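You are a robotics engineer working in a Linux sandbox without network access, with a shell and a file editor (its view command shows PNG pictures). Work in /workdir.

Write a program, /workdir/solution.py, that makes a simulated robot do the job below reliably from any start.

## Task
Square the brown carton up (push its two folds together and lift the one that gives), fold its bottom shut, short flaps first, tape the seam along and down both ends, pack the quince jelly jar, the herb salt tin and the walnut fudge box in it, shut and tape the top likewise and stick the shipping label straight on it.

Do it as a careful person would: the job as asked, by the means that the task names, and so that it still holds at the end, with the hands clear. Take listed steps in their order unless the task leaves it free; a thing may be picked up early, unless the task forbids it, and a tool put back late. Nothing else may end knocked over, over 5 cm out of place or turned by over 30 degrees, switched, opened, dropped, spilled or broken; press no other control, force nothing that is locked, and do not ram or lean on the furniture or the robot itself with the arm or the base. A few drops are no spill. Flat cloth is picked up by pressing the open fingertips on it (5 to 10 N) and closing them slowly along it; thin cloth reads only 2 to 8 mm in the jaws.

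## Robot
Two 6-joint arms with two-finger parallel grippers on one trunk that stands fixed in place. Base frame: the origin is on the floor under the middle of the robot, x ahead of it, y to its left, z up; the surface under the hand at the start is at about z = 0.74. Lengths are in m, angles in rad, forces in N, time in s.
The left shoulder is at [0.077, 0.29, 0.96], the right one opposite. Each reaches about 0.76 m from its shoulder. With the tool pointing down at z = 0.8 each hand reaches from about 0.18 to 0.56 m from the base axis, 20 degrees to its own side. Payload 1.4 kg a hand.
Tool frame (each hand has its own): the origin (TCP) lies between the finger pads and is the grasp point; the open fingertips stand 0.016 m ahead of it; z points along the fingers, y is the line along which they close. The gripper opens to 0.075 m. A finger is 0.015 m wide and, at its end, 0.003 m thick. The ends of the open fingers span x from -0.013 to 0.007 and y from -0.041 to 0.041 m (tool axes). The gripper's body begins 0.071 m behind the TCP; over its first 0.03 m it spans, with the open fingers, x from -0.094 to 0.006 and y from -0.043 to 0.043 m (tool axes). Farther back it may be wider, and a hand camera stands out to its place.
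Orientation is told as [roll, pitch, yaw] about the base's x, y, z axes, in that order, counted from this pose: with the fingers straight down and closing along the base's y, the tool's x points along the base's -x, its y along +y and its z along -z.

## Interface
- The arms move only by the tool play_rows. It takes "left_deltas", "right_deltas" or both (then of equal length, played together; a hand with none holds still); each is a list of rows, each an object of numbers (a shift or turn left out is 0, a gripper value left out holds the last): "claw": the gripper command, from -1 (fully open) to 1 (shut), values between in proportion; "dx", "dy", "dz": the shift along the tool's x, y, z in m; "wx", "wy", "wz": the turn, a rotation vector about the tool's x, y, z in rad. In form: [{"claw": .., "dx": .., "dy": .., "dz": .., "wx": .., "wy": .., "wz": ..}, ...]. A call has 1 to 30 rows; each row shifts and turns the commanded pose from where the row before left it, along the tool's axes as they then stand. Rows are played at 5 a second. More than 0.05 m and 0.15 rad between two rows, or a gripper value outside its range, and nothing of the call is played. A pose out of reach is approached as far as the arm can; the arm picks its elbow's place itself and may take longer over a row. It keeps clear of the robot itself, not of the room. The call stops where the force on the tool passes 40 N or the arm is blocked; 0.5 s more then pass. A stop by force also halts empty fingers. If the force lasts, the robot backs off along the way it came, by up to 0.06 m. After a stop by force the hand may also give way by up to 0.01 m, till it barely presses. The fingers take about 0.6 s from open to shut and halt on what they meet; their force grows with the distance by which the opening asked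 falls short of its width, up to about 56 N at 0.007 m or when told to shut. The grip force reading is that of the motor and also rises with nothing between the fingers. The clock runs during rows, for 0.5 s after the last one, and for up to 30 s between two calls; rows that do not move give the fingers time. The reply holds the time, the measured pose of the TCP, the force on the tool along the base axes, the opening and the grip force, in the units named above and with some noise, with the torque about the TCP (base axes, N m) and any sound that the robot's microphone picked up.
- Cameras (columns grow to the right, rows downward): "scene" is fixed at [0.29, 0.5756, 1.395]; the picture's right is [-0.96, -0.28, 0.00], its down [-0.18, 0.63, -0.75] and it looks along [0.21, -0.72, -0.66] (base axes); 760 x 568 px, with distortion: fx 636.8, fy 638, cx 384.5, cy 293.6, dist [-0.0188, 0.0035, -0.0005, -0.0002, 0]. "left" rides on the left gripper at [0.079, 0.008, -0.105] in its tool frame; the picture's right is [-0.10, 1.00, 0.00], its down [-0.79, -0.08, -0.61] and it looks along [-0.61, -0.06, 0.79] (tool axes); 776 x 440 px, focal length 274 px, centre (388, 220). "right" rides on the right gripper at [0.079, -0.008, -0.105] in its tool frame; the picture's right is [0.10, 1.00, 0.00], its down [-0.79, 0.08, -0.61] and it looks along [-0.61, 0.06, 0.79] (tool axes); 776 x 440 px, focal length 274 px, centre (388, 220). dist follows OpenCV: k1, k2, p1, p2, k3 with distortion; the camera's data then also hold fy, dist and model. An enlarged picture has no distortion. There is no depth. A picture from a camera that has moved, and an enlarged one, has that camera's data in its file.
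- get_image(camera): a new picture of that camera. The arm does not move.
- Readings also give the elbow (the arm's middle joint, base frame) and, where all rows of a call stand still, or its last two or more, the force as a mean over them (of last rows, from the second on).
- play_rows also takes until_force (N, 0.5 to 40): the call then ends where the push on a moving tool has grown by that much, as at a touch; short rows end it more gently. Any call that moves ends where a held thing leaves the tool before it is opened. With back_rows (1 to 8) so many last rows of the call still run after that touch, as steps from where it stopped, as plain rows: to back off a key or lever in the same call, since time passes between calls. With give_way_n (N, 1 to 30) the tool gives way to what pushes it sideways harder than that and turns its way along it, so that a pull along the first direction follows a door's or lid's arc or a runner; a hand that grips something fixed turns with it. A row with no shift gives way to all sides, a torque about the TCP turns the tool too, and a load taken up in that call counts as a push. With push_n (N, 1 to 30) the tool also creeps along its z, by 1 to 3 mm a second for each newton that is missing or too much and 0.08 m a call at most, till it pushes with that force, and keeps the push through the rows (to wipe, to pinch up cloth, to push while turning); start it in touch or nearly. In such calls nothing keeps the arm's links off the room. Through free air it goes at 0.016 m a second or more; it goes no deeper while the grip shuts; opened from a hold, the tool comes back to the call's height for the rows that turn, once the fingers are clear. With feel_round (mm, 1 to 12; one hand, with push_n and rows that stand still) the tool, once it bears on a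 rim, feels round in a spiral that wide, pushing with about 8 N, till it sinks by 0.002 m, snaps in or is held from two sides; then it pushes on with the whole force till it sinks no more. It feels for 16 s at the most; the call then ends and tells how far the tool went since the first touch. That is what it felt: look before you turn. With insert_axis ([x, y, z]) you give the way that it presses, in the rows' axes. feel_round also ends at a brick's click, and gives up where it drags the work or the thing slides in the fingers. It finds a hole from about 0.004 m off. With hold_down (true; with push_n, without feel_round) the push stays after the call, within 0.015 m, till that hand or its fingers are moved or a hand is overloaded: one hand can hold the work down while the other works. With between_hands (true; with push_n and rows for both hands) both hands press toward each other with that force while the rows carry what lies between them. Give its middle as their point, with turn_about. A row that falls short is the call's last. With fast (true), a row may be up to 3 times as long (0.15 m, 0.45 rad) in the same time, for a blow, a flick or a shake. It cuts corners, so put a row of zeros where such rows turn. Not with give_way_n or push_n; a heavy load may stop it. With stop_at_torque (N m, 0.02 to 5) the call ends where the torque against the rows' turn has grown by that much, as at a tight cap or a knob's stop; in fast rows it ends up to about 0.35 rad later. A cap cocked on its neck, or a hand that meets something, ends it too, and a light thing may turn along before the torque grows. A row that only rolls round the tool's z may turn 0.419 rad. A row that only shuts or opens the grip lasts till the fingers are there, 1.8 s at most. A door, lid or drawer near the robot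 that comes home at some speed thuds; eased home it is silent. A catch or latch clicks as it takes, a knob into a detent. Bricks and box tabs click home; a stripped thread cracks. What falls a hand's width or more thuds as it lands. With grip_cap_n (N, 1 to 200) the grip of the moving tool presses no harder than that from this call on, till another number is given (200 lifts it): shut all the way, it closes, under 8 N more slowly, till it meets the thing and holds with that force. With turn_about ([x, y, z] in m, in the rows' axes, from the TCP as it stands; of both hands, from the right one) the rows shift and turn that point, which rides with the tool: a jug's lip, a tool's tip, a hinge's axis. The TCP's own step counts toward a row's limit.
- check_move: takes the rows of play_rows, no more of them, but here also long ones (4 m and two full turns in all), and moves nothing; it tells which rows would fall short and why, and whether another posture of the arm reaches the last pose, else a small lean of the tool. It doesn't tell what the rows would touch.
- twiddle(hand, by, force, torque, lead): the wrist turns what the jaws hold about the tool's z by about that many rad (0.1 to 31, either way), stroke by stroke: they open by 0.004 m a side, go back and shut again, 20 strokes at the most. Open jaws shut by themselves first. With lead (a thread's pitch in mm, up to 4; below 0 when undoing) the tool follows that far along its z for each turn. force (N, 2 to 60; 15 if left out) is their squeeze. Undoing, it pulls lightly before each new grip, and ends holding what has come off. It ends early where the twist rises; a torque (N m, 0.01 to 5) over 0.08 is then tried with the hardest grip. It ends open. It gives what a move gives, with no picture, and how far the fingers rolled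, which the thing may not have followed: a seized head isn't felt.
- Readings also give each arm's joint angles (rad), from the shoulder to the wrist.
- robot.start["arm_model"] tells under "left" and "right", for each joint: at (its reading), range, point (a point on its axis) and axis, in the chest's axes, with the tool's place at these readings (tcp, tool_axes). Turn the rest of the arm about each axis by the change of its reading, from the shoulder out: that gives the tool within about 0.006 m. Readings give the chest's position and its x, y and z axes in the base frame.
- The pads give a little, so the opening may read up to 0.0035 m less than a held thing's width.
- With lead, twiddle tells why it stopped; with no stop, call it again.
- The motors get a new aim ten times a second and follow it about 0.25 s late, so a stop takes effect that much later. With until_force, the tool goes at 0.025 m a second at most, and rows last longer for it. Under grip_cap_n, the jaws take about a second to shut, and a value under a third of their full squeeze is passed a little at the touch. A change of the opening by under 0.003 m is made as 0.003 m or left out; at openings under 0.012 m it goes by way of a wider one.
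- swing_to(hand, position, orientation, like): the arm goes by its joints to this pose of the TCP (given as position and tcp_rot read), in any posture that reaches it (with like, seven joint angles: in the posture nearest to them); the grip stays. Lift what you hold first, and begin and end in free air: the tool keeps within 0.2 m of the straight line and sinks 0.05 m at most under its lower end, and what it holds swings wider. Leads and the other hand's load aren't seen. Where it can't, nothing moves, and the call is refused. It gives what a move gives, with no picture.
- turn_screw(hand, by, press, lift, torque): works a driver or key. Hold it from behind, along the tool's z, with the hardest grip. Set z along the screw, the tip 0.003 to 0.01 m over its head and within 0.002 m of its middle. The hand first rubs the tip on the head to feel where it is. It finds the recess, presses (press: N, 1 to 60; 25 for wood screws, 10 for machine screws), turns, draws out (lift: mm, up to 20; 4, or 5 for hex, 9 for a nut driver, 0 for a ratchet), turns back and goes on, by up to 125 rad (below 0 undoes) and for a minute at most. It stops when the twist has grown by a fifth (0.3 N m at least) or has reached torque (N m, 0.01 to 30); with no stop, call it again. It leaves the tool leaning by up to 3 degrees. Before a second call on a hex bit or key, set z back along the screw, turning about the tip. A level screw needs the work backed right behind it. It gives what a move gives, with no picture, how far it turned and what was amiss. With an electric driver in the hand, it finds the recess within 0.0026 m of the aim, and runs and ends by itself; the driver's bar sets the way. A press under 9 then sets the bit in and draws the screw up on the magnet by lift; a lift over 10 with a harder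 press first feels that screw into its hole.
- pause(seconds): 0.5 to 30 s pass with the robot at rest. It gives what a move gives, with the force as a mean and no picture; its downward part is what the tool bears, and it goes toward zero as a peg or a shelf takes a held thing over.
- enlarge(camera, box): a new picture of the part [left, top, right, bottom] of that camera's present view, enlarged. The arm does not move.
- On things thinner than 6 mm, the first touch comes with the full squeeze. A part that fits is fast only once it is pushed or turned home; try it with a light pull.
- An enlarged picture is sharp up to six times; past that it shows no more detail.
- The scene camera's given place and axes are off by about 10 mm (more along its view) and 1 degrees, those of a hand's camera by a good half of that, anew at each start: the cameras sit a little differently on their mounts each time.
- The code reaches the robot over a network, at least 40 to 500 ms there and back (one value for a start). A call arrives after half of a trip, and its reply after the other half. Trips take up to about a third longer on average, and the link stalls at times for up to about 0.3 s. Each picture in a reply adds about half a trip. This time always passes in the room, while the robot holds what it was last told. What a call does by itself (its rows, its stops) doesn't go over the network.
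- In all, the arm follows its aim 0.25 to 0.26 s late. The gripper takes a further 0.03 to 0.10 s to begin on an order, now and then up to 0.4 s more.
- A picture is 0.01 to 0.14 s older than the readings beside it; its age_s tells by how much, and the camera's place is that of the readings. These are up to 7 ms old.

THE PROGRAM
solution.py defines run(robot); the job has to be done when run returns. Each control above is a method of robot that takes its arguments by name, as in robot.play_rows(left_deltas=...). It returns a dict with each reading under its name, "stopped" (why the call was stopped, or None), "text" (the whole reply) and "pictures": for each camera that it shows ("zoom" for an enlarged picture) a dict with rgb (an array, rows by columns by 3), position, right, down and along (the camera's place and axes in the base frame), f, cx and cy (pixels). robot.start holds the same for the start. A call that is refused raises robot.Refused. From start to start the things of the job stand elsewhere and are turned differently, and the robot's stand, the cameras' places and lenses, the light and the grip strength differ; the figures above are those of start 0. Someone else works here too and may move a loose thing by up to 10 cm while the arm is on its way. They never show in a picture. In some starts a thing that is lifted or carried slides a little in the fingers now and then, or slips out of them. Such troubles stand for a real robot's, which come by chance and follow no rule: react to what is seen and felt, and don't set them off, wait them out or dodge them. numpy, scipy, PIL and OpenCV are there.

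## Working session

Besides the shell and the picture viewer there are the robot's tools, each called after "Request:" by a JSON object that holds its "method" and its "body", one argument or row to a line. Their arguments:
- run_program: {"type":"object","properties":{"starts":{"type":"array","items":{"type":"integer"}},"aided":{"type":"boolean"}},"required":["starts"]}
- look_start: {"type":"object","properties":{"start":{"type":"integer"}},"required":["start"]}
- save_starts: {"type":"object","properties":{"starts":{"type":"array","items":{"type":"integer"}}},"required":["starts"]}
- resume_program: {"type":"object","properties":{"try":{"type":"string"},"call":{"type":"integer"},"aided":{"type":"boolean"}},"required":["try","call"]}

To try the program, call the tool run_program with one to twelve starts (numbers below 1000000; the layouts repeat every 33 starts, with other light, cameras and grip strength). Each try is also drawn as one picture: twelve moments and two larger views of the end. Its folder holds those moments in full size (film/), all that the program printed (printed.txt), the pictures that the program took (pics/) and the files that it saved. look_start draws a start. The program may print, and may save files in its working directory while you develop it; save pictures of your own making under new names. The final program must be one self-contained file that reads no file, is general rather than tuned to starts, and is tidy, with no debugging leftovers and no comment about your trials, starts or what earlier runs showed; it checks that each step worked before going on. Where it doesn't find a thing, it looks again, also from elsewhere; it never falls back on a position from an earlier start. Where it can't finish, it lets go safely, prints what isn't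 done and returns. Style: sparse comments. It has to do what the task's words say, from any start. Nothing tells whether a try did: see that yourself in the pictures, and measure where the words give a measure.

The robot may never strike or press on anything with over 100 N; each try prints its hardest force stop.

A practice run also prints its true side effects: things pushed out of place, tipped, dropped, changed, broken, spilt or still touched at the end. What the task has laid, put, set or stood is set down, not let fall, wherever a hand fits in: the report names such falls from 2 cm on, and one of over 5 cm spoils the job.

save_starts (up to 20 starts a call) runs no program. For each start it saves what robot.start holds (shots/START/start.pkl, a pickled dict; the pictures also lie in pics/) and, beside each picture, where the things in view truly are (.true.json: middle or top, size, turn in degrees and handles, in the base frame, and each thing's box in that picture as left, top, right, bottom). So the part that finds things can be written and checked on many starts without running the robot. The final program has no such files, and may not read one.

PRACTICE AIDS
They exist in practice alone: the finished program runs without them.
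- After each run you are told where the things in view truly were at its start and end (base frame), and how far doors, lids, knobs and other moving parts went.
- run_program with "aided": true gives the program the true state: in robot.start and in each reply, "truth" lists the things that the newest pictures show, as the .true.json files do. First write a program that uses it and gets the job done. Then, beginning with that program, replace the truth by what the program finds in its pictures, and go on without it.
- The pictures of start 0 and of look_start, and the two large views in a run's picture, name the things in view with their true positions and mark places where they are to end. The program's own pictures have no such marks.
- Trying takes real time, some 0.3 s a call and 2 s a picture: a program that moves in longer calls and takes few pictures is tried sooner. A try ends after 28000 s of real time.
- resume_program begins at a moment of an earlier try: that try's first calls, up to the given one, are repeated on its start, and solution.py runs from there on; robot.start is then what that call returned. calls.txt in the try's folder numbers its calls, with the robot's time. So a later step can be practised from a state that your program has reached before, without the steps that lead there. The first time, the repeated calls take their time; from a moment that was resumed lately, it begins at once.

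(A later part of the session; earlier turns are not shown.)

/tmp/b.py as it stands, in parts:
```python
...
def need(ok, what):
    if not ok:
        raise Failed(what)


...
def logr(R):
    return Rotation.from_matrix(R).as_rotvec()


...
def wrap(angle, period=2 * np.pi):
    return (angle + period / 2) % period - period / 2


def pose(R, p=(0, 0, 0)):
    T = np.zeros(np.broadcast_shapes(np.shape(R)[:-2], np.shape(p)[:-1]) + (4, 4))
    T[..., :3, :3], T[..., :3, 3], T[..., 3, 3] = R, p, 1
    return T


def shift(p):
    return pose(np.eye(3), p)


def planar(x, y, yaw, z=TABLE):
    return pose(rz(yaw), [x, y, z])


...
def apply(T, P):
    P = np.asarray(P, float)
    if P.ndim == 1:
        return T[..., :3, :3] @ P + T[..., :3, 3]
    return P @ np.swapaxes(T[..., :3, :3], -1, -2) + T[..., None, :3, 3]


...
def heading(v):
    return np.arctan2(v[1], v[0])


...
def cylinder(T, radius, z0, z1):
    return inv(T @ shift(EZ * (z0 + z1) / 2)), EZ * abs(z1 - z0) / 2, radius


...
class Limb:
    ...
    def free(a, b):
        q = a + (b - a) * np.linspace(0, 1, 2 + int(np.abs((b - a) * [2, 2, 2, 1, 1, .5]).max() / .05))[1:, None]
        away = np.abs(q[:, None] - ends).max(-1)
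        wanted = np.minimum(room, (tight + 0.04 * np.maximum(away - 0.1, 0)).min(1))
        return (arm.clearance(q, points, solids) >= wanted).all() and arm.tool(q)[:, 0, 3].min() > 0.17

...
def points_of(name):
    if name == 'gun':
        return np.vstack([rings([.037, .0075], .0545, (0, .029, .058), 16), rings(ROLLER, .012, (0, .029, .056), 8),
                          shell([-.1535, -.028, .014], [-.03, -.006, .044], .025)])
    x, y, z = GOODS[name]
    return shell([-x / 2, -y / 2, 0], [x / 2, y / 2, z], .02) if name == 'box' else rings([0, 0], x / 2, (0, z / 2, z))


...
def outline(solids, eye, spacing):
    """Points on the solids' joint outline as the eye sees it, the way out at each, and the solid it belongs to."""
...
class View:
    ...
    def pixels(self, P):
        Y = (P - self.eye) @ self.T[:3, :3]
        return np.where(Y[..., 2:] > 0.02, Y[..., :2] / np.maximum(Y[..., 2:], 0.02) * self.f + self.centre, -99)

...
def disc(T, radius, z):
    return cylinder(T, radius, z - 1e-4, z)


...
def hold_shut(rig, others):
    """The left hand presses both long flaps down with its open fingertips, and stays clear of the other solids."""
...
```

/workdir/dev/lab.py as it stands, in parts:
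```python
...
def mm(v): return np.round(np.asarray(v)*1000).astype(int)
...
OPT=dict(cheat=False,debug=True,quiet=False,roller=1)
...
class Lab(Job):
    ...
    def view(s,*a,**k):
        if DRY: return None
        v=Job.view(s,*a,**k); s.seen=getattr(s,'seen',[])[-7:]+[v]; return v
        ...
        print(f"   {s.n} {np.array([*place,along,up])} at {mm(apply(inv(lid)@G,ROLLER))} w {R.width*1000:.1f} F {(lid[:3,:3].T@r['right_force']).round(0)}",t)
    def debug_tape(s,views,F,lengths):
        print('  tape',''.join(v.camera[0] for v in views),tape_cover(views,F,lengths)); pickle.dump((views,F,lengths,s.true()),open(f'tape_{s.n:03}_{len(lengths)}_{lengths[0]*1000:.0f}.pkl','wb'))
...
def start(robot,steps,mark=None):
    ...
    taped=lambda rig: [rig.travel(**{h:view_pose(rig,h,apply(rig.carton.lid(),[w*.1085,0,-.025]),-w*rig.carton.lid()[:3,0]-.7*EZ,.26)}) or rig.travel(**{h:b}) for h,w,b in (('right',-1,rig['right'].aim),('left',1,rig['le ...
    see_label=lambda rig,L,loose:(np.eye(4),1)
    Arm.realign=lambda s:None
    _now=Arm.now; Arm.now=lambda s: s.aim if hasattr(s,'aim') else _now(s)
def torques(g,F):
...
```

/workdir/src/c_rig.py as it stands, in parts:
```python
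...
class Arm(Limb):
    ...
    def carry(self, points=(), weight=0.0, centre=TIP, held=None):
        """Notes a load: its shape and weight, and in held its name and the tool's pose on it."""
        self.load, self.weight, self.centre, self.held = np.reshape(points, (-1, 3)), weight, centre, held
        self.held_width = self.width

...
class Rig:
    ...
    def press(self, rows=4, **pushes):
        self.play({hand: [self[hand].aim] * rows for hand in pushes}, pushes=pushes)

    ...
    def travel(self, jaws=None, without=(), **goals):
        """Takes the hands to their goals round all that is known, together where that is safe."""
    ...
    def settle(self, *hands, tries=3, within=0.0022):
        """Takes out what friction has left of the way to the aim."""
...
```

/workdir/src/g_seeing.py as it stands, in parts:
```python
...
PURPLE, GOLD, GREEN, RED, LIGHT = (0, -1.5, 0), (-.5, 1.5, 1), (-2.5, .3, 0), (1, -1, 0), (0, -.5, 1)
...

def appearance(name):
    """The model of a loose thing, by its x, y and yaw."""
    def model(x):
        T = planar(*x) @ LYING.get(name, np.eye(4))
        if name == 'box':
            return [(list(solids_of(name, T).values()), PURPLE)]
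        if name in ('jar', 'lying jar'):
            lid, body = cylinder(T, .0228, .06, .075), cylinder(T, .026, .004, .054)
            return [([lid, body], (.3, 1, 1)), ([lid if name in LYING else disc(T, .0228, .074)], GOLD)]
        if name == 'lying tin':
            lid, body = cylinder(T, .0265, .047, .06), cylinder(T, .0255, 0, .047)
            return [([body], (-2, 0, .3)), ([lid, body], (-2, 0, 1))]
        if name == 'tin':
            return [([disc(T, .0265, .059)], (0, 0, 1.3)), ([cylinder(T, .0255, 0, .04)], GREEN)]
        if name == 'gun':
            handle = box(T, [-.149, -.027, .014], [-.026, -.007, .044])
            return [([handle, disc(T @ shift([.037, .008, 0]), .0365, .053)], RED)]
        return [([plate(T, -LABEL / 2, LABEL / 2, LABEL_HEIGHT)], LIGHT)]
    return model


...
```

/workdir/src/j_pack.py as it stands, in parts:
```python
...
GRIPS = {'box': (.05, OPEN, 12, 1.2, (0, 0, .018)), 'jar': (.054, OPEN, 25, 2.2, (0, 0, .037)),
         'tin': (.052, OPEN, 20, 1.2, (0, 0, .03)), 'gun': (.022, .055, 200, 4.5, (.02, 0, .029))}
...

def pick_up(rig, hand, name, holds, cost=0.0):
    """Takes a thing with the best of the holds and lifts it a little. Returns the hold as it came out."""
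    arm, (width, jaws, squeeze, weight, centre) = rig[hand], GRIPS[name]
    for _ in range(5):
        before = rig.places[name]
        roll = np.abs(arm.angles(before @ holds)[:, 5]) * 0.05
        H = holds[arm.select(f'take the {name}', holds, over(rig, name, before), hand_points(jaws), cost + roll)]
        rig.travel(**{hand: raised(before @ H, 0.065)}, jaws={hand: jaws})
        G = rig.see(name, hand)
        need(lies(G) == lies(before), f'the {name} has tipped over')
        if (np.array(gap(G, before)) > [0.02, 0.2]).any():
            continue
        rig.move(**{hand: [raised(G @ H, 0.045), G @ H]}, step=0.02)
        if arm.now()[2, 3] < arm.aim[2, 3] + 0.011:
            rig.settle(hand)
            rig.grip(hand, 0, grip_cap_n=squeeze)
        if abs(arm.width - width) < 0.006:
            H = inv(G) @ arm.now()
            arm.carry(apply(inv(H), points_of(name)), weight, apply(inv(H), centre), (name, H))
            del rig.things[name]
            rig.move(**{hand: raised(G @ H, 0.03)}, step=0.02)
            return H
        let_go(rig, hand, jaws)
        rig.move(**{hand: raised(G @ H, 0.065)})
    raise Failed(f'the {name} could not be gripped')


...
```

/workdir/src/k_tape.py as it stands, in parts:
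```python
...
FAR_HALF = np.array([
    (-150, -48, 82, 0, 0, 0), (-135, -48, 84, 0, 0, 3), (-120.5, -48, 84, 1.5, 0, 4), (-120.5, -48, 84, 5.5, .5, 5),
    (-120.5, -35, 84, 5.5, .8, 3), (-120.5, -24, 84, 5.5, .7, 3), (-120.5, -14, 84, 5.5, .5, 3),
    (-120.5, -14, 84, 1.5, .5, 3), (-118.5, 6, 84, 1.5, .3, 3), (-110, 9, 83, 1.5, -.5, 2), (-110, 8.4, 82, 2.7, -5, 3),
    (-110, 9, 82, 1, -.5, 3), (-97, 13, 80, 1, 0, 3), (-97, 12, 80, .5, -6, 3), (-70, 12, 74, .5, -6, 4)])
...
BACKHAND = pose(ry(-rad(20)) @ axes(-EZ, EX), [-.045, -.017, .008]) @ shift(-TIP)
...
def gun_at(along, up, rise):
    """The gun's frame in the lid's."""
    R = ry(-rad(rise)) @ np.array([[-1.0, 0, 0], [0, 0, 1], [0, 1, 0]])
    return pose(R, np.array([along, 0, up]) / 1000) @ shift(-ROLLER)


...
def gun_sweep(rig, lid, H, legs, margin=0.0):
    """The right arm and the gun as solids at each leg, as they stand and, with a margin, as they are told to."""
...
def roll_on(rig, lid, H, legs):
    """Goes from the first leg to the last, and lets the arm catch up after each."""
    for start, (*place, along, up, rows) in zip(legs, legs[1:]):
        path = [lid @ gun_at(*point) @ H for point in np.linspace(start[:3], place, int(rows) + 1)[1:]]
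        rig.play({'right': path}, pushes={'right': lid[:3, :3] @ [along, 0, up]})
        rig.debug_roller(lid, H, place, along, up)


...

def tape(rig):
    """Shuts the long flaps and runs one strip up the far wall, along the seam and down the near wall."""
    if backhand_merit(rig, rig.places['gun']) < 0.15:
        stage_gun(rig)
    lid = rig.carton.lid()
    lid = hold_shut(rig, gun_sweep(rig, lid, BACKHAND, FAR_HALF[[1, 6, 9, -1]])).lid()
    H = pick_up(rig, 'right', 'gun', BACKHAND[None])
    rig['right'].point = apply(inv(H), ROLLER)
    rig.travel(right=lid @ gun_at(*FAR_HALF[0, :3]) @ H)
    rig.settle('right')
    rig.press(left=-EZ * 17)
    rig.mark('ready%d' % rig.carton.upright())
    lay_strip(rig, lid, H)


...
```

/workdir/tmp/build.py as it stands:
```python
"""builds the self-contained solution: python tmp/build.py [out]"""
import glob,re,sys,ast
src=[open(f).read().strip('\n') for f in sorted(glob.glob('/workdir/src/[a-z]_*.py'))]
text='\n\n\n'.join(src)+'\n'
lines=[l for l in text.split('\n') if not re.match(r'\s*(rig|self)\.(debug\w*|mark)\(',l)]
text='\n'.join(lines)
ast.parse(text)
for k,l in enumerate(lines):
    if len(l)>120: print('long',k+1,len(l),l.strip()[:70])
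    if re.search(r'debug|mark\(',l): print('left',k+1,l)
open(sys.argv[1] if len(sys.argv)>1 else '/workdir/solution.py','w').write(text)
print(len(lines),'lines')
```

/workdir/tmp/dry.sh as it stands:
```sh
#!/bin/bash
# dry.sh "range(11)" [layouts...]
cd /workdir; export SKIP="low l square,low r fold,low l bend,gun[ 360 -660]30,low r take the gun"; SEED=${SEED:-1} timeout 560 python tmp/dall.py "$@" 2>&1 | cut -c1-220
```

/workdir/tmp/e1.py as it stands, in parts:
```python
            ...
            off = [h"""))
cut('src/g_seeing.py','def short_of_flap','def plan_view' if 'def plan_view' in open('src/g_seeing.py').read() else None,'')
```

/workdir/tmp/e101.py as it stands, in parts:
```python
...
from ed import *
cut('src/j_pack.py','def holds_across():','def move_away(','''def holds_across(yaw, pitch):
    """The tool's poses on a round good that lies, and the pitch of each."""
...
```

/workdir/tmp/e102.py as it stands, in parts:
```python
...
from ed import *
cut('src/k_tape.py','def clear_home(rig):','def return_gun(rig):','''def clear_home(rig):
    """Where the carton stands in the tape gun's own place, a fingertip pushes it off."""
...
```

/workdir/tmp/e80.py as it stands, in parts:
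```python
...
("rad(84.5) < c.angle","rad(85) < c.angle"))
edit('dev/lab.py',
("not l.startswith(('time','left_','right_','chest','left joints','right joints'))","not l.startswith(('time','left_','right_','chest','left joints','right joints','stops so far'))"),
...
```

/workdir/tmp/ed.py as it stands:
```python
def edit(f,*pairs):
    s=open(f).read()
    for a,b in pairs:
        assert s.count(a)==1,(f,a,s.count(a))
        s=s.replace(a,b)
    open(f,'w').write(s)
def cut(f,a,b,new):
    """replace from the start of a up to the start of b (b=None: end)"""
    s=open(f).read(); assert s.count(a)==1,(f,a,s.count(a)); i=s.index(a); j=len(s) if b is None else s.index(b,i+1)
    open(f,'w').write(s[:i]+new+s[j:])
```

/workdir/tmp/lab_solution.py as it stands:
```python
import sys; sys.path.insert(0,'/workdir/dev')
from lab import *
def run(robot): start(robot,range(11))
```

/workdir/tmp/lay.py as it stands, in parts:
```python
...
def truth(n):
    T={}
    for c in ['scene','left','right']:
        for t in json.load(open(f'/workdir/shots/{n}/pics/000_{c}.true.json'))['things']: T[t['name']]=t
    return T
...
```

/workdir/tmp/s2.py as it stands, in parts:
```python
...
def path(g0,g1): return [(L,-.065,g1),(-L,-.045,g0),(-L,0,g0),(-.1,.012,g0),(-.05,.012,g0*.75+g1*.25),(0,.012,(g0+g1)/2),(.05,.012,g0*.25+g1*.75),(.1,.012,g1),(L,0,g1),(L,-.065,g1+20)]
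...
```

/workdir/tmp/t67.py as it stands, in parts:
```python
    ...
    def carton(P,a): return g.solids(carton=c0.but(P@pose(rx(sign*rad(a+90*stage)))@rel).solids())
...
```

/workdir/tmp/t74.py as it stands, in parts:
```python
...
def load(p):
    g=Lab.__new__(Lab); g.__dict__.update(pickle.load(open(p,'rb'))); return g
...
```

```bash
cd /workdir && cat > solution.py <<'E'
import sys; sys.path.insert(0,'/workdir/dev')
from lab import *
import lab
OPT['roller']=2; OPT['w']=True
def snap(rig,tag,H):
    rig.truth.pop('red tape gun',None)
    G=rig['right'].now()@inv(H); v=[rig.view('right'),rig.view('scene',apply(G,points_of('gun')*1.3))]
    pickle.dump((v,rig['right'].now(),H,rig.truth.get('red tape gun'),rig.M),open(f'hand_{tag}.pkl','wb'))
def first(rig):
    lid = rig.carton.lid()
    lid = hold_shut(rig, gun_sweep(rig, lid, BACKHAND, FAR_HALF[[1, 6, 9, -1]])).lid()
    H = pick_up(rig, 'right', 'gun', BACKHAND[None])
    print('H',mm(apply(H,TIP)),deg(logr(BACKHAND[:3,:3].T@H[:3,:3])).round(1))
    snap(rig,'1lift',H)
    rig['right'].point = apply(inv(H), ROLLER)
    rig.travel(right=lid @ gun_at(*FAR_HALF[0, :3]) @ H)
    rig.settle('right')
    snap(rig,'2ready',H)
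    rig.press(left=-EZ * 17)
    roll_on(rig, lid, H, FAR_HALF[:4])
    snap(rig,'3wall',H)
    roll_on(rig, lid, H, FAR_HALF[3:])
    snap(rig,'4lid',H)
def run(robot): start(robot,[first],'099_start220/mark_s7')
E
grep MARK runs/099_start220/log.txt | tr '\n' ' '; grep MARK runs/101_start231/log.txt | tr '\n' ' '
```

```text
MARK s0 call 45 MARK s1 call 58 MARK half call 138 MARK stood call 154 MARK s2 call 170 MARK short0 call 188 MARK s3 call 243 MARK ready0 call 267 MARK s4 call 321 MARK s5 call 340 MARK s6 call 441 MARK short1 call 462 MARK s7 call 499 MARK ready1 call 526 MARK ready1 call 627 MARK s8 call 681 MARK s9 call 734 MARK s10 call 748 MARK s0 call 45 MARK s1 call 56 MARK half call 90 MARK half call 134 MARK stood call 150 MARK s2 call 166 MARK short0 call 185 MARK s3 call 241 MARK ready0 call 263 MARK s4 call 323 MARK s5 call 342 MARK s6 call 446 MARK short1 call 465 MARK s7 call 503 MARK ready1 call 525 MARK s8 call 582 MARK s9 call 636 MARK s10 call 650 
```

Request:
{"method": "resume_program", "body": {
  "try": "099_start220",
  "call": 499,
  "aided": true
}}

```text
start 220: the program ran to its end; ended at 1045 s after 60 calls; force stops 0; side effects: parcel back top is still touched; parcel front top is still touched; parcel gun is still touched; picture: runs/103_start220/film.png
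truly, at the start (base frame, m): brown carton middle [0.478, -0.128, 0.742], turned -61.0 degrees; quince jelly jar middle [0.492, 0.051, 0.777], turned -103.0 degrees; brown carton inside top [0.436, -0.151, 0.816], turned -61.0 degrees; herb salt tin middle [0.483, 0.14, 0.77], turned -105.0 degrees; walnut fudge box middle [0.384, 0.078, 0.758], turned 113.0 degrees; shipping label middle [0.612, 0.091, 0.815], turned -119.0 degrees; brown carton left bottom flap middle [0.386, -0.141, 0.748], turned to 0.0 degrees (shut 90.0, open 0.0); brown carton front bottom flap middle [0.399, -0.171, 0.742], turned to 0.0 degrees (shut 90.0, open 0.0); brown carton left wall middle [0.462, -0.1, 0.748], turned to 2.0 degrees (shut 90.0, open 0.0); brown carton back bottom flap middle [0.468, -0.299, 0.751], turned to 0.0 degrees (shut 90.0, open 0.0); brown carton left top flap middle [0.538, -0.059, 0.748], turned to 0.0 degrees (shut 90.0, open 0.0); brown carton front top flap middle [0.557, -0.085, 0.742], turned to 0.0 degrees (shut 90.0, open 0.0); brown carton right bottom flap middle [0.487, -0.326, 0.744], turned to -0.0 degrees (shut 90.0, open 0.0); brown carton back wall middle [0.547, -0.256, 0.751], turned to 178.0 degrees (shut 90.0, open 0.0); brown carton right wall middle [0.563, -0.285, 0.744], turned to 2.0 degrees (shut 90.0, open 0.0); brown carton back top flap middle [0.626, -0.213, 0.751], turned to 0.0 degrees (shut 90.0, open 0.0)
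truly, at the end (base frame, m): brown carton middle [0.432, -0.251, 0.795], turned 131.0 degrees; shipping label middle [0.612, 0.091, 0.815], turned -119.0 degrees; brown carton right top flap middle [0.442, -0.148, 0.844], turned to 90.0 degrees (shut 90.0, open 0.0); brown carton front top flap middle [0.46, -0.226, 0.848], turned to 90.3 degrees (shut 90.0, open 0.0); brown carton back top flap middle [0.515, -0.175, 0.848], turned to 90.3 degrees (shut 90.0, open 0.0); red tape gun middle [0.541, -0.261, 1.012], turned -31.0 degrees; brown carton right wall middle [0.417, -0.12, 0.795], turned to 89.0 degrees (shut 90.0, open 0.0); brown carton back wall middle [0.543, -0.151, 0.795], turned to 91.0 degrees (shut 90.0, open 0.0); brown carton left top flap middle [0.533, -0.254, 0.844], turned to 90.0 degrees (shut 90.0, open 0.0); brown carton left wall middle [0.558, -0.281, 0.795], turned to 89.0 degrees (shut 90.0, open 0.0); label stand middle [0.637, 0.077, 0.777], turned -119.0 degrees; carton leaflet middle [0.898, -0.192, 0.873], turned -89.0 degrees
truly, parts that move: brown carton left bottom flap turns from 90 (shut) to 0 (open) degrees: 0 at the start, 0 to 89.7 on the way, 89.7 at the end; brown carton front bottom flap turns from 90 (shut) to 0 (open) degrees: 0 at the start, 0 to 90 on the way, 90 at the end; brown carton left wall turns from 90 (shut) to 0 (open) degrees: 2 at the start, 2 to 89 on the way, 89 at the end; brown carton back bottom flap turns from 90 (shut) to 0 (open) degrees: 0 at the start, 0 to 90 on the way, 90 at the end; brown carton left top flap turns from 90 (shut) to 0 (open) degrees: 0 at the start, 0 to 90 on the way, 90 at the end; brown carton front top flap turns from 90 (shut) to 0 (open) degrees: 0 at the start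, 0 to 90.3 on the way, 90.3 at the end; brown carton right bottom flap turns from 90 (shut) to 0 (open) degrees: -0 at the start, -0 to 89.7 on the way, 89.7 at the end; brown carton back wall turns from 90 (shut) to 0 (open) degrees: 178 at the start, 91 to 178 on the way, 91 at the end
```

```bash
cd /workdir && cat runs/103_start220/log.txt | cut -c1-200 | grep -v "^    w" ; cat > tmp/t82.py <<'E'
import sys; sys.path.insert(0,'/workdir/dev')
from lab import *
ims=[]
for f in sorted(glob.glob(f'runs/{sys.argv[1]}/hand_*.pkl')):
    v,T,H,t,M=pickle.load(open(f,'rb')); G=T@inv(H); row=[]
    for view in v:
        im=view.rgb.copy(); im[~view.free]=(im[~view.free]*.6+[0,0,80]).astype(np.uint8)
        handle = box(G, [-.149, -.027, .014], [-.026, -.007, .044])
        for S,col in (([handle, disc(G @ shift([.037, .008, 0]), .0365, .053)],(0,255,0)),([cylinder(G @ shift([.037, .008, 0]), .0545,.005,.053)],(0,255,255))):
            P=outline(S,view.eye,.003)[0]
            for p in view.pixels(P): cv2.circle(im,tuple(np.round(p).astype(int).tolist()),1,col,-1)
        row.append(cv2.resize(im,(int(im.shape[1]*380/im.shape[0]),380)))
    ims.append(np.hstack(row))
cv2.imwrite('tmp/m.png',np.vstack(ims)[...,::-1])
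E
python tmp/t82.py 103_start220
```

```text
[503 968s] hold_shut? [ 483 -203  795] yaw=131 up=-1.00 wall=91.0 bb=45 fb=43 lb=87 rb=87 | err=[ 2.7  0.7 -0.3] rot=[-0.   0.   0.8] wall+0.3  slr:0.76/1.7 
[506 976s] (pressed) [ 483 -203  795] yaw=131 up=-1.00 wall=91.0 bb=90 fb=90 lb=90 rb=90 l:[35  0  4] e=[-3  2  4] r:[113 218 222] e=[ 1  2 -3]
[509 976s] hold_shut? [ 483 -203  795] yaw=131 up=-1.00 wall=91.0 bb=90 fb=90 lb=90 rb=90 | err=[ 2.5  0.2 -0.3] rot=[-0.   0.   0.6] wall+0.5  slr:0.68/1.9 
[511 985s] pick_up gun at [ 358 -671] moved [-1 -1] err [ 3.3 -2.5] 0.8 tilt 0 1
H [-47 -22   9] [-1.  -0.3 -0.2]
   529 [-135.  -48.   84.    0.    0.] at [-140   -5  -44] w 21.6 F [-6. -4. -3.] true [-134  -14  -47] slip [-1.  4. -1.] tilt 95 lid [1 2 0]
   531 [-120.5  -48.    84.     1.5    0. ] at [-127   -1  -44] w 21.6 F [-7. -2. -4.] true [-121  -10  -48] slip [-1.  4. -1.] tilt 95 lid [1 2 0]
  TEXT 532 heard: rip
   533 [-120.5  -48.    84.     5.5    0.5] at [-130   -2  -43] w 21.8 F [-9. -2. -4.] true [-120  -11  -48] slip [-1.  4. -2.] tilt 95 lid [1 2 0]
  TEXT 536 heard: rip
   537 [-120.5  -35.    84.     5.5    0.8] at [-130   -3  -30] w 21.6 F [-6.  1. -7.] true [-121  -12  -33] slip [-1.  4. -1.] tilt 95 lid [2 2 0]
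   539 [-120.5  -24.    84.     5.5    0.7] at [-129   -3  -18] w 21.6 F [-5.  1. -8.] true [-122  -10  -22] slip [-1.  3. -1.] tilt 95 lid [2 2 0]
  TEXT 540 heard: rip
   541 [-120.5  -14.    84.     5.5    0.5] at [-130   -3   -9] w 21.6 F [-5.  0. -7.] true [-122  -10  -14] slip [-1.  3. -1.] tilt 95 lid [2 2 0]
   543 [-120.5  -14.    84.     1.5    0.5] at [-125   -2   -9] w 21.8 F [-2.  0. -8.] true [-120  -11  -11] slip [-1.  4. -1.] tilt 95 lid [2 2 0]
  TEXT 544 heard: rip
   545 [-118.5    6.    84.     1.5    0.3] at [-118   -1   11] w 21.8 F [ 0.  1. -7.] true [-112  -10    9] slip [-1.  4. -1.] tilt 94 lid [2 2 0]
   547 [-110.     9.    83.     1.5   -0.5] at [-97  -6  16] w 21.8 F [-3. -2. -2.] true [-91 -12  13] slip [-1.  3. -1.] tilt 95 lid [2 2 0]
  TEXT 548 heard: rip
   549 [-110.     8.4   82.     2.7   -5. ] at [-93  -7  18] w 21.6 F [-6. -4.  3.] true [-82 -14  13] slip [-1.  4. -1.] tilt 95 lid [2 2 0]
   551 [-110.     9.    82.     1.    -0.5] at [-91  -5  16] w 21.6 F [-2. -2. -1.] true [-86 -14  13] slip [-1.  4. -0.] tilt 95 lid [2 2 0]
   553 [-97.  13.  80.   1.   0.] at [-88  -5  16] w 21.6 F [-5. -3. -2.] true [-84 -15  12] slip [-1.  4. -0.] tilt 95 lid [2 2 0]
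   555 [-97.   12.   80.    0.5  -6. ] at [-91  -6  19] w 21.6 F [-3. -2.  4.] true [-84 -15  12] slip [-1.  4. -1.] tilt 95 lid [2 2 0]
   557 [-70.   12.   74.    0.5  -6. ] at [-77  -5  19] w 21.6 F [-4. -1.  2.] true [-73 -12  13] slip [-1.  3. -0.] tilt 95 lid [2 2 0]
```

View /workdir/tmp/m.png

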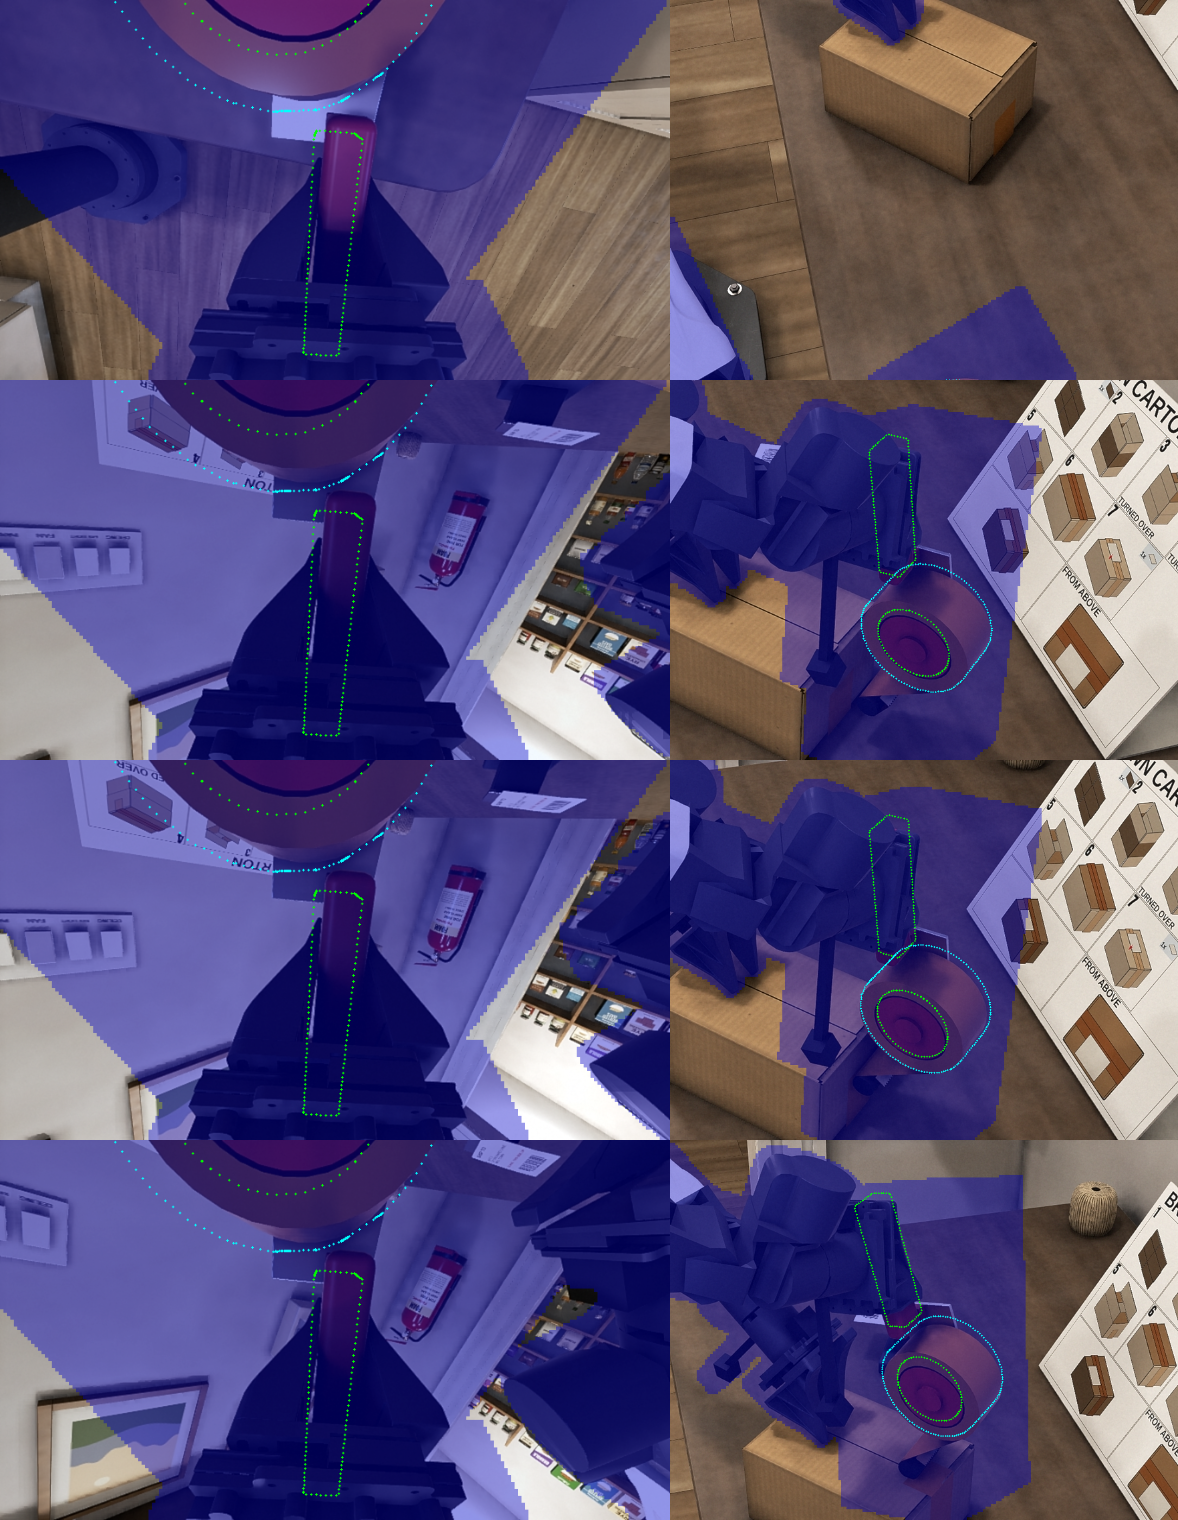

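```bash
cd /workdir && cat src/a_geom.py | sed -n 1,110p
```

```text
"""Squares up a carton, tapes its bottom, packs it, tapes its top and labels it."""
import re
from contextlib import suppress
from functools import cache

import cv2
import numpy as np
from scipy.ndimage import map_coordinates
from scipy.spatial.transform import Rotation

HANDS = ('left', 'right')
SIDE = {'left': -1.0, 'right': 1.0}
TABLE = 0.74
EX, EY, EZ = np.eye(3)
rad = np.radians


class Failed(Exception):
    """A step could not be done."""


def need(ok, what):
    if not ok:
        raise Failed(what)


# ---------------------------------------------------------------- geometry

def spin(axis, angle):
    c, s = np.cos(angle), np.sin(angle)
    R = np.zeros(np.shape(angle) + (3, 3))
    i, j = (axis + 1) % 3, (axis + 2) % 3
    R[..., axis, axis] = 1
    R[..., i, i] = R[..., j, j] = c
    R[..., i, j], R[..., j, i] = -s, s
    return R


def rx(angle):
    return spin(0, angle)


def ry(angle):
    return spin(1, angle)


def rz(angle):
    return spin(2, angle)


def rotv(v):
    return Rotation.from_rotvec(v).as_matrix()


def logr(R):
    return Rotation.from_matrix(R).as_rotvec()


def unit(v):
    v = np.asarray(v, float)
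    return v / np.maximum(np.linalg.norm(v, axis=-1, keepdims=True), 1e-12)


def wrap(angle, period=2 * np.pi):
    return (angle + period / 2) % period - period / 2


def pose(R, p=(0, 0, 0)):
    T = np.zeros(np.broadcast_shapes(np.shape(R)[:-2], np.shape(p)[:-1]) + (4, 4))
    T[..., :3, :3], T[..., :3, 3], T[..., 3, 3] = R, p, 1
    return T


def shift(p):
    return pose(np.eye(3), p)


def planar(x, y, yaw, z=TABLE):
    return pose(rz(yaw), [x, y, z])


def inv(T):
    R = np.swapaxes(T[..., :3, :3], -1, -2)
    return pose(R, -(R @ T[..., :3, 3:])[..., 0])


def apply(T, P):
    P = np.asarray(P, float)
    if P.ndim == 1:
        return T[..., :3, :3] @ P + T[..., :3, 3]
    return P @ np.swapaxes(T[..., :3, :3], -1, -2) + T[..., None, :3, 3]


def axes(z, x):
    """Rotation with the given z axis and its x axis as near to x as can be."""
    z = unit(z)
    x = unit(x - z * np.dot(x, z))
    return np.c_[x, np.cross(z, x), z]


def between(A, B, t):
    return pose(A[:3, :3] @ rotv(logr(A[:3, :3].T @ B[:3, :3]) * t), A[:3, 3] + (B[:3, 3] - A[:3, 3]) * t)


def gap(A, B):
    return np.linalg.norm(A[:3, 3] - B[:3, 3]), np.linalg.norm(logr(A[:3, :3].T @ B[:3, :3]))


def nudge(T, v):
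    return T @ pose(rotv(v[3:]), v[:3])
```

```bash
cd /workdir && cat > tmp/t83.py <<'E'
import sys; sys.path.insert(0,'/workdir/dev')
from lab import *
def gun_face(T):
    handle = box(T, [-.149, -.027, .014], [-.026, -.007, .044])
    return [([handle, disc(T @ shift([.037, .008, 0]), .0365, .053)], RED)]
ims=[]
for f in sorted(glob.glob(f'runs/{sys.argv[1]}/hand_*.pkl')):
    v,T,H,t,M=pickle.load(open(f,'rb')); view=v[0]
    off=inv(BACKHAND)@H; H=BACKHAND@pose(ry(logr(off[:3,:3])[1]),off[:3,3]*[1,0,1])
    view.free[:185]=True; lab_=view.__getstate__(); view.__setstate__(lab_)
    slid=lambda x:H@pose(ry(x[2]),[x[0],0,x[1]])
    x,share,err=fit([view],lambda x:gun_face(T@inv(slid(x))),np.zeros(3),(.005,.003,.06),(.008,.004,.003))
    print(f[-12:],mm(off[:3,3]),(x*[1000,1000,57.3]).round(1),round(share,2),(err*[1000,1000,57.3]).round(1),'roller',mm(apply(H@inv(slid(x)),ROLLER)-ROLLER))
    G=T@inv(slid(x)); im=view.rgb.copy()
    for S,col in ((gun_face(G)[0][0],(0,255,0)),([cylinder(G @ shift([.037, .008, 0]), .0545,.005,.053)],(0,255,255))):
        for p in view.pixels(outline(S,view.eye,.003)[0]): cv2.circle(im,tuple(np.round(p).astype(int).tolist()),0,col,-1)
    ims.append(cv2.resize(im[:260,150:550],None,fx=1.7,fy=1.7))
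cv2.imwrite('tmp/m.png',np.vstack([np.hstack(ims[:2]),np.hstack(ims[2:4])])[...,::-1])
E
python tmp/t83.py 103_start220
```

```text
nd_1lift.pkl [-1  5 -1] [-4.2 -0.1  0.9] 0.7 [1.2 2.8 3.1] roller [ 4  0 -2]
d_2ready.pkl [-1  5 -1] [-5.3 -0.1  1.1] 0.69 [1.2 2.8 3.2] roller [ 5  0 -2]
nd_3wall.pkl [-1  5 -1] [-5.4 -0.2  1. ] 0.69 [1.2 2.8 3.2] roller [ 5  0 -2]
and_4lid.pkl [-1  5 -1] [-5.4 -0.2  1. ] 0.69 [1.2 2.8 3.2] roller [ 5  0 -2]
```

View /workdir/tmp/m.png

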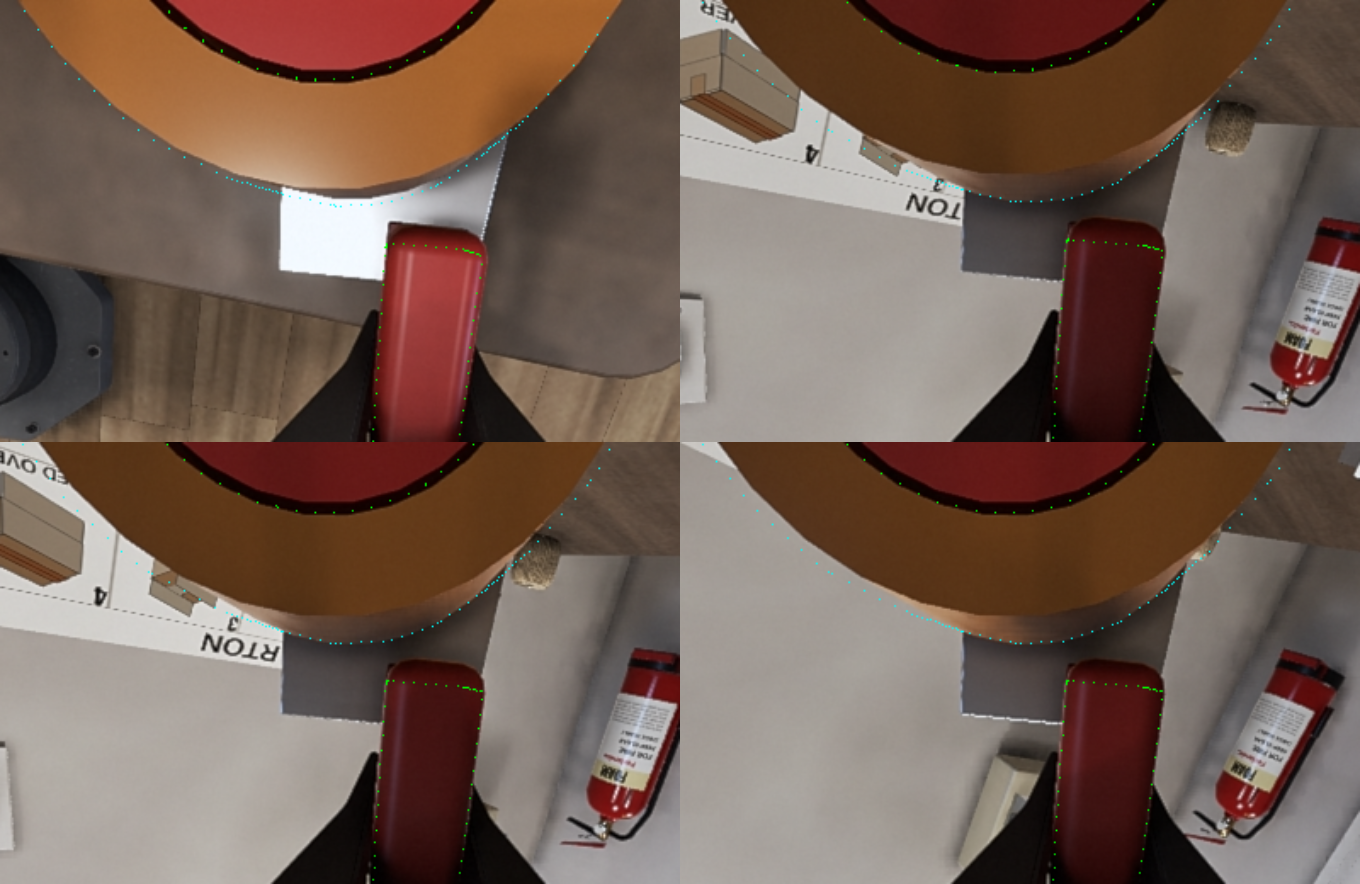

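```bash
cd /workdir && cat > tmp/t84.py <<'E'
import sys; sys.path.insert(0,'/workdir/dev')
from lab import *
import lab
R={}
fs=sorted(glob.glob('runs/101_*/see_*.pkl'))
for f in fs:
    views,name,before,T=pickle.load(open(f,'rb'))
    if name!='gun' or T is None or not views: continue
    for ends in ((-.149,-.026),(-.152,-.023)):
        def model(x):
            G=planar(*x); return [([box(G,[ends[0],-.027,.014],[ends[1],-.007,.044]),disc(G@shift([.037,.008,0]),.0365,.053)],RED)]
        x,share,_=fit(views[-1:],model,np.r_[before[:2,3],heading(before[:3,0])],(.02,.02,.2))
        if share>.3: R.setdefault(ends,[]).append([*(apply(inv(T),[*x[:2],TABLE])[:2]*1000),deg(wrap(x[2]-heading(T[:3,0]))),share])
for k,v in R.items(): print(k,len(v),np.median(v,0).round(2),np.std(v,0).round(2))
E
python tmp/t84.py
```

```text
(-0.149, -0.026) 90 [ 0.61 -1.07  0.72  0.91] [4.3  2.03 0.45 0.05]
(-0.152, -0.023) 90 [ 0.44 -1.1   0.74  0.94] [4.27 2.04 0.45 0.04]
```

```bash
cd /workdir && python - <<'E'
import sys; sys.path.insert(0,'tmp')
from ed import edit
edit('src/g_seeing.py',
("""def appearance(name):
""","""def gun_face(T):
    handle = box(T, [-.152, -.027, .014], [-.023, -.007, .044])
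    return [([handle, disc(T @ shift([.037, .008, 0]), .0365, .053)], RED)]


def appearance(name):
"""),
("""            handle = box(T, [-.149, -.027, .014], [-.026, -.007, .044])
            return [([handle, disc(T @ shift([.037, .008, 0]), .0365, .053)], RED)]
""","""            return gun_face(T)
"""))
edit('src/j_pack.py',
("""def pick_up(rig, hand, name, holds, cost=0.0):""","""def slid(H, x):
    \"\"\"A hold, changed in the three ways that the jaws leave free: along the tool's x and z, and about its y.\"\"\"
    return H @ pose(ry(x[2]), [x[0], 0, x[1]])


def note_hold(arm, name, H):
    weight, centre = GRIPS[name][3:]
    arm.carry(apply(inv(H), points_of(name)), weight, apply(inv(H), centre), (name, H))


def pick_up(rig, hand, name, holds, cost=0.0):"""),
("    arm, (width, jaws, squeeze, weight, centre) = rig[hand], GRIPS[name]\n","    arm, (width, jaws, squeeze, *_) = rig[hand], GRIPS[name]\n"),
("""            H = inv(G) @ arm.now()
            arm.carry(apply(inv(H), points_of(name)), weight, apply(inv(H), centre), (name, H))
""","""            off = inv(G @ H) @ arm.now()
            H = slid(H, [off[0, 3], off[2, 3], logr(off[:3, :3])[1]])
            note_hold(arm, name, H)
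"""))
edit('src/k_tape.py',
("""def tape(rig):
""","""def see_hold(rig, H):
    \"\"\"How the tape gun really sits in the fingers, which took it with the hold H.\"\"\"
    arm, width = rig['right'], rig['right'].held_width
    arm.carry()
    view = rig.view('right')
    T = arm.now()
    x, share, _ = fit([view], lambda x: gun_face(T @ inv(slid(H, x))), np.zeros(3), (.005, .003, .06))
    firm = share > 0.45 and (np.abs(x) < [.012, .008, .12]).all() and abs(arm.width - width) < 0.0004
    rig.debug_hold(view, T, H, x, share, width)
    note_hold(arm, 'gun', slid(H, x * firm))
    need(firm, 'the tape gun has slid in the fingers')
    return arm.held[1]


def tape(rig):
"""),
("""    H = pick_up(rig, 'right', 'gun', BACKHAND[None])
    rig['right'].point = apply(inv(H), ROLLER)
    rig.travel(right=lid @ gun_at(*FAR_HALF[0, :3]) @ H)
    rig.settle('right')
""","""    H = see_hold(rig, pick_up(rig, 'right', 'gun', BACKHAND[None]))
    rig['right'].point = apply(inv(H), ROLLER)
    rig.travel(right=lid @ gun_at(*FAR_HALF[0, :3]) @ H)
    rig.settle('right')
    H = see_hold(rig, H)
"""))
edit('dev/lab.py',
("    def debug_tape(s,","""    def debug_hold(s,view,T,H,x,share,width):
        print(f'  hold {s.n}',mm((inv(BACKHAND)@H)[:3,3]),(x*[1000,1000,57.3]).round(1),f'{share:.2f} w {width*1000:.1f} {s["right"].width*1000:.1f} roller',mm(apply(H@inv(slid(H,x)),ROLLER)-ROLLER)); pickle.dump((view,T,H),open(f'hold_{s.n:03}.pkl','wb'))
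    def debug_tape(s,"""),
("    see_label=lambda rig,L,loose:(np.eye(4),1)\n","    see_label=lambda rig,L,loose:(np.eye(4),1)\n    see_hold=lambda rig,H:H\n"))
E
cat src/b_arm.py | sed -n 1,140p
```

```text
# ---------------------------------------------------------------- the arms

LOW = np.array([-2.583, -1.536, 0.035, -1.536, 0.035, -2.059])
HIGH = np.array([3.019, 2.059, 3.054, 1.536, 3.107, 2.059])
STIFFNESS = np.array([80, 80, 80, 10, 10, 10.0])
UPPER, FORE, BEND, WRIST = 0.264, 0.2523, 0.2402, 0.0737
FLANGE = np.array([0.0442, 0.0, 0.1665])
DOWN = np.diag([-1.0, 1.0, -1.0])
TIP = np.array([0.003, 0.0, 0.016])
OPEN = 0.075
LINK_POINTS = (np.linspace(.55, 1, 4), [1], np.linspace(.16, 1, 6), [.5, 1], [1])


def base_of(hand):
    return np.array([0.06, -0.3 * SIDE[hand], 0.96])


def chain(hand, q):
    """Tool pose, points along the arm from the shoulder to the wrist's motor, and the elbow's two sides."""
    s = SIDE[hand]
    q = np.moveaxis(q, -1, 0)
    H = rz(s * q[0])
    shoulder = base_of(hand) + H[..., 0] * 0.02
    elbow = shoulder + (H @ ry(q[1]))[..., 2] * UPPER
    wrist = elbow + (H @ ry(q[1] + q[2] - BEND))[..., 2] * FORE
    F = H @ ry(q[1] + q[2] + q[3])
    end = wrist + F[..., 2] * WRIST
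    R = F @ rx(s * (q[4] - np.pi / 2)) @ rz(s * q[5])
    forearm = elbow - (H @ ry(q[1] + q[2]))[..., 0] * FORE * np.sin(BEND)
    joints = (shoulder, elbow, forearm, wrist, end, end - F[..., 0] * 0.058)
    return pose(R, end + R @ FLANGE), joints, (elbow - H[..., 1] * 0.028, elbow + H[..., 1] * 0.028)


def fk(hand, q):
    return chain(hand, q)[0]


def ik(hand, T):
    """Joint angles, and how far they stay from their limits."""
    s, R = SIDE[hand], T[..., :3, :3]
    d = T[..., :3, 3] - R @ FLANGE - base_of(hand)
    swing = np.arctan2(d[..., 1], d[..., 0])
    Q = rz(-swing) @ R
    yaw = np.arcsin(np.clip(-Q[..., 1, 2], -1, 1))
    pitch = wrap(np.arctan2(Q[..., 0, 2], Q[..., 2, 2]) - 2.3) + 2.3
    M = rx(-yaw) @ ry(-pitch) @ Q
    r = np.hypot(d[..., 0], d[..., 1]) - 0.02 - WRIST * np.sin(pitch)
    z = d[..., 2] - WRIST * np.cos(pitch)
    span = np.hypot(r, z)
    bend = np.arccos(np.clip((span ** 2 - UPPER ** 2 - FORE ** 2) / (2 * UPPER * FORE), -1, 1))
    lean = np.arctan2(r, z) - np.arctan2(FORE * np.sin(bend), UPPER + FORE * np.cos(bend))
    q = np.stack([s * swing, lean, bend + BEND, pitch - lean - bend - BEND, s * yaw + np.pi / 2,
                  s * np.arctan2(M[..., 1, 0], M[..., 0, 0])], -1)
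    return q, np.minimum(np.minimum(q - LOW, HIGH - q).min(-1), (UPPER + FORE - span) * 10)


def levers(hand, q, point):
    """How a point of the tool moves with each joint."""
    P = apply(fk(hand, q[..., None, :] + np.r_[np.zeros((1, 6)), np.eye(6)] * 1e-6), point)
    return (P[..., 1:, :] - P[..., :1, :]) / 1e-6


def leaning(hand, q, push, point=TIP):
    """The angles that have to be asked of the soft joints for a push at q."""
    return q + levers(hand, q, point) @ push / STIFFNESS


# Sections of a finger: z, least x and thickness.
SECTIONS = np.array([[.016, -.002, .003], [0, -.018, .005], [-.02, -.038, .012], [-.037, -.057, .02],
                     [-.052, -.093, .025], [-.066, -.093, .025]])


def finger_points():
    points = []
    for z in (.016, .008, 0, -.008, -.016, -.025, -.034, -.043, -.052, -.064):
        x, thick = (np.interp(-z, -SECTIONS[:, 0], SECTIONS[:, k]) for k in (1, 2))
        points += [[u, y, z] for u in np.linspace(x, .007, 2 + int((.007 - x) / .016)) for y in (0, thick)]
    return np.array(points)


FINGER = finger_points()
PALM = np.vstack([shell([-.095, -.042, -.086], [.007, .042, -.062], .018),
                  rings([-.044, 0], .029, np.arange(-.1, -.2, -.02), 10),
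                  shell([.077, -.019, -.132], [.099, .019, -.11], .02),
                  [[x, 0, -.122] for x in np.arange(-.01, .08, .015)]])
SLAB = box(np.eye(4), [-.3, -.39, .8], [.163, .39, .896])
# The robot refuses a commanded pose that meets its own body; solids called 'told' are held against that pose.
FIXTURES = {'table': box(np.eye(4), [.2, -1, .6], [1.2, 1, TABLE]), 'slab': SLAB, 'told slab': SLAB,
            **{f'told {hand} base': cylinder(shift(base_of(hand)), .065, -.07, .05) for hand in HANDS}}
REST = {'left': fk('left', np.array([.3, -.75, 1.8, 1.3, 1.57, -.3])),
        'right': fk('right', np.array([.15, -.6, 1.85, 1.3, 1.57, .3]))}


def hand_points(width):
    finger = FINGER + EY * width / 2
    return np.vstack([finger, finger * [1, -1, 1], PALM])


def palm_solids(T, face):
    return [box(T, [-.095, -.042, -.086], [.007, .042, face]), box(T, [-.015, -.019, -.132], [.099, .019, -.11]),
            cylinder(T @ shift([-.044, 0, 0]), .03, -.2, -.08)]


def arm_solids(hand, q, width, footing=np.eye(4), cuts=(.016, 0, -.02, -.052)):
    T, joints, elbow = chain(hand, q)
    T, joints, elbow = footing @ T, apply(footing, joints), apply(footing, elbow)
    solids = [rod(a, b, .042) for a, b in [*zip(joints, joints[1:]), elbow]] + palm_solids(T, cuts[-1])
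    for z0, z1 in zip(cuts, cuts[1:]):
        x, thick = (np.interp(-max(z1, z0 - 0.017), -SECTIONS[:, 0], SECTIONS[:, k]) for k in (1, 2))
        solids += [box(T, [x, s * width / 2, z0], [.007, s * (width / 2 + thick), z1]) for s in (-1, 1)]
    return {f'{hand} arm {k}': solid for k, solid in enumerate(solids)}


def told(solids):
    return {'told ' + name: solid for name, solid in solids.items()}


def orientations(count=6000):
    """Rotations spread evenly (a super-Fibonacci spiral)."""
    k = np.arange(count) + 0.5
    r, s = np.sqrt(k / count), np.sqrt(1 - k / count)
    a, b = 2 * np.pi * k / np.sqrt(2), 2 * np.pi * k / 1.533751168755204
    return Rotation.from_quat(np.c_[r * np.sin(a), r * np.cos(a), s * np.sin(b), s * np.cos(b)]).as_matrix()


ORIENTATIONS = orientations()
WOBBLES = np.random.default_rng(0).normal(size=(60, 3))


def variants(R, *turns, weight=0.3):
    """R turned about each of the given axes by up to so many degrees either way, and a cost for each."""
    options = np.reshape(R, (-1, 3, 3))
    cost = np.zeros(len(options))
    for axis, most in turns:
        angles = rad(np.linspace(-most, most, 1 + 2 * min(7, round(most / 6))))
        options = (rotv(angles[:, None] * unit(axis))[:, None] @ options).reshape(-1, 3, 3)
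        cost = np.hypot(weight * angles[:, None] * (45 / most) ** 0.5, cost).ravel()
    return options, cost
```

```bash
cd /workdir && tmp/dry.sh "range(11)" 0 3 && python tmp/build.py tmp/built_104.py && cp -r src tmp/src_bak17 && cp tmp/lab_solution.py solution.py
```

```text
0 (23s,758s): off [ 2 -2] [0 3]; gun[ 360 -660]10; box[390   0]; jar[410 -20]; tin[410 -20]; CLOSE sweep 278 {'l:sheet ': 1}
3 (24s,780s): off [-5  2] [-2  1]; gun[ 360 -660]20; jar[530 180]; box[330 -20]; jar[330 -20]; tin[330 -20]
2755 lines
```

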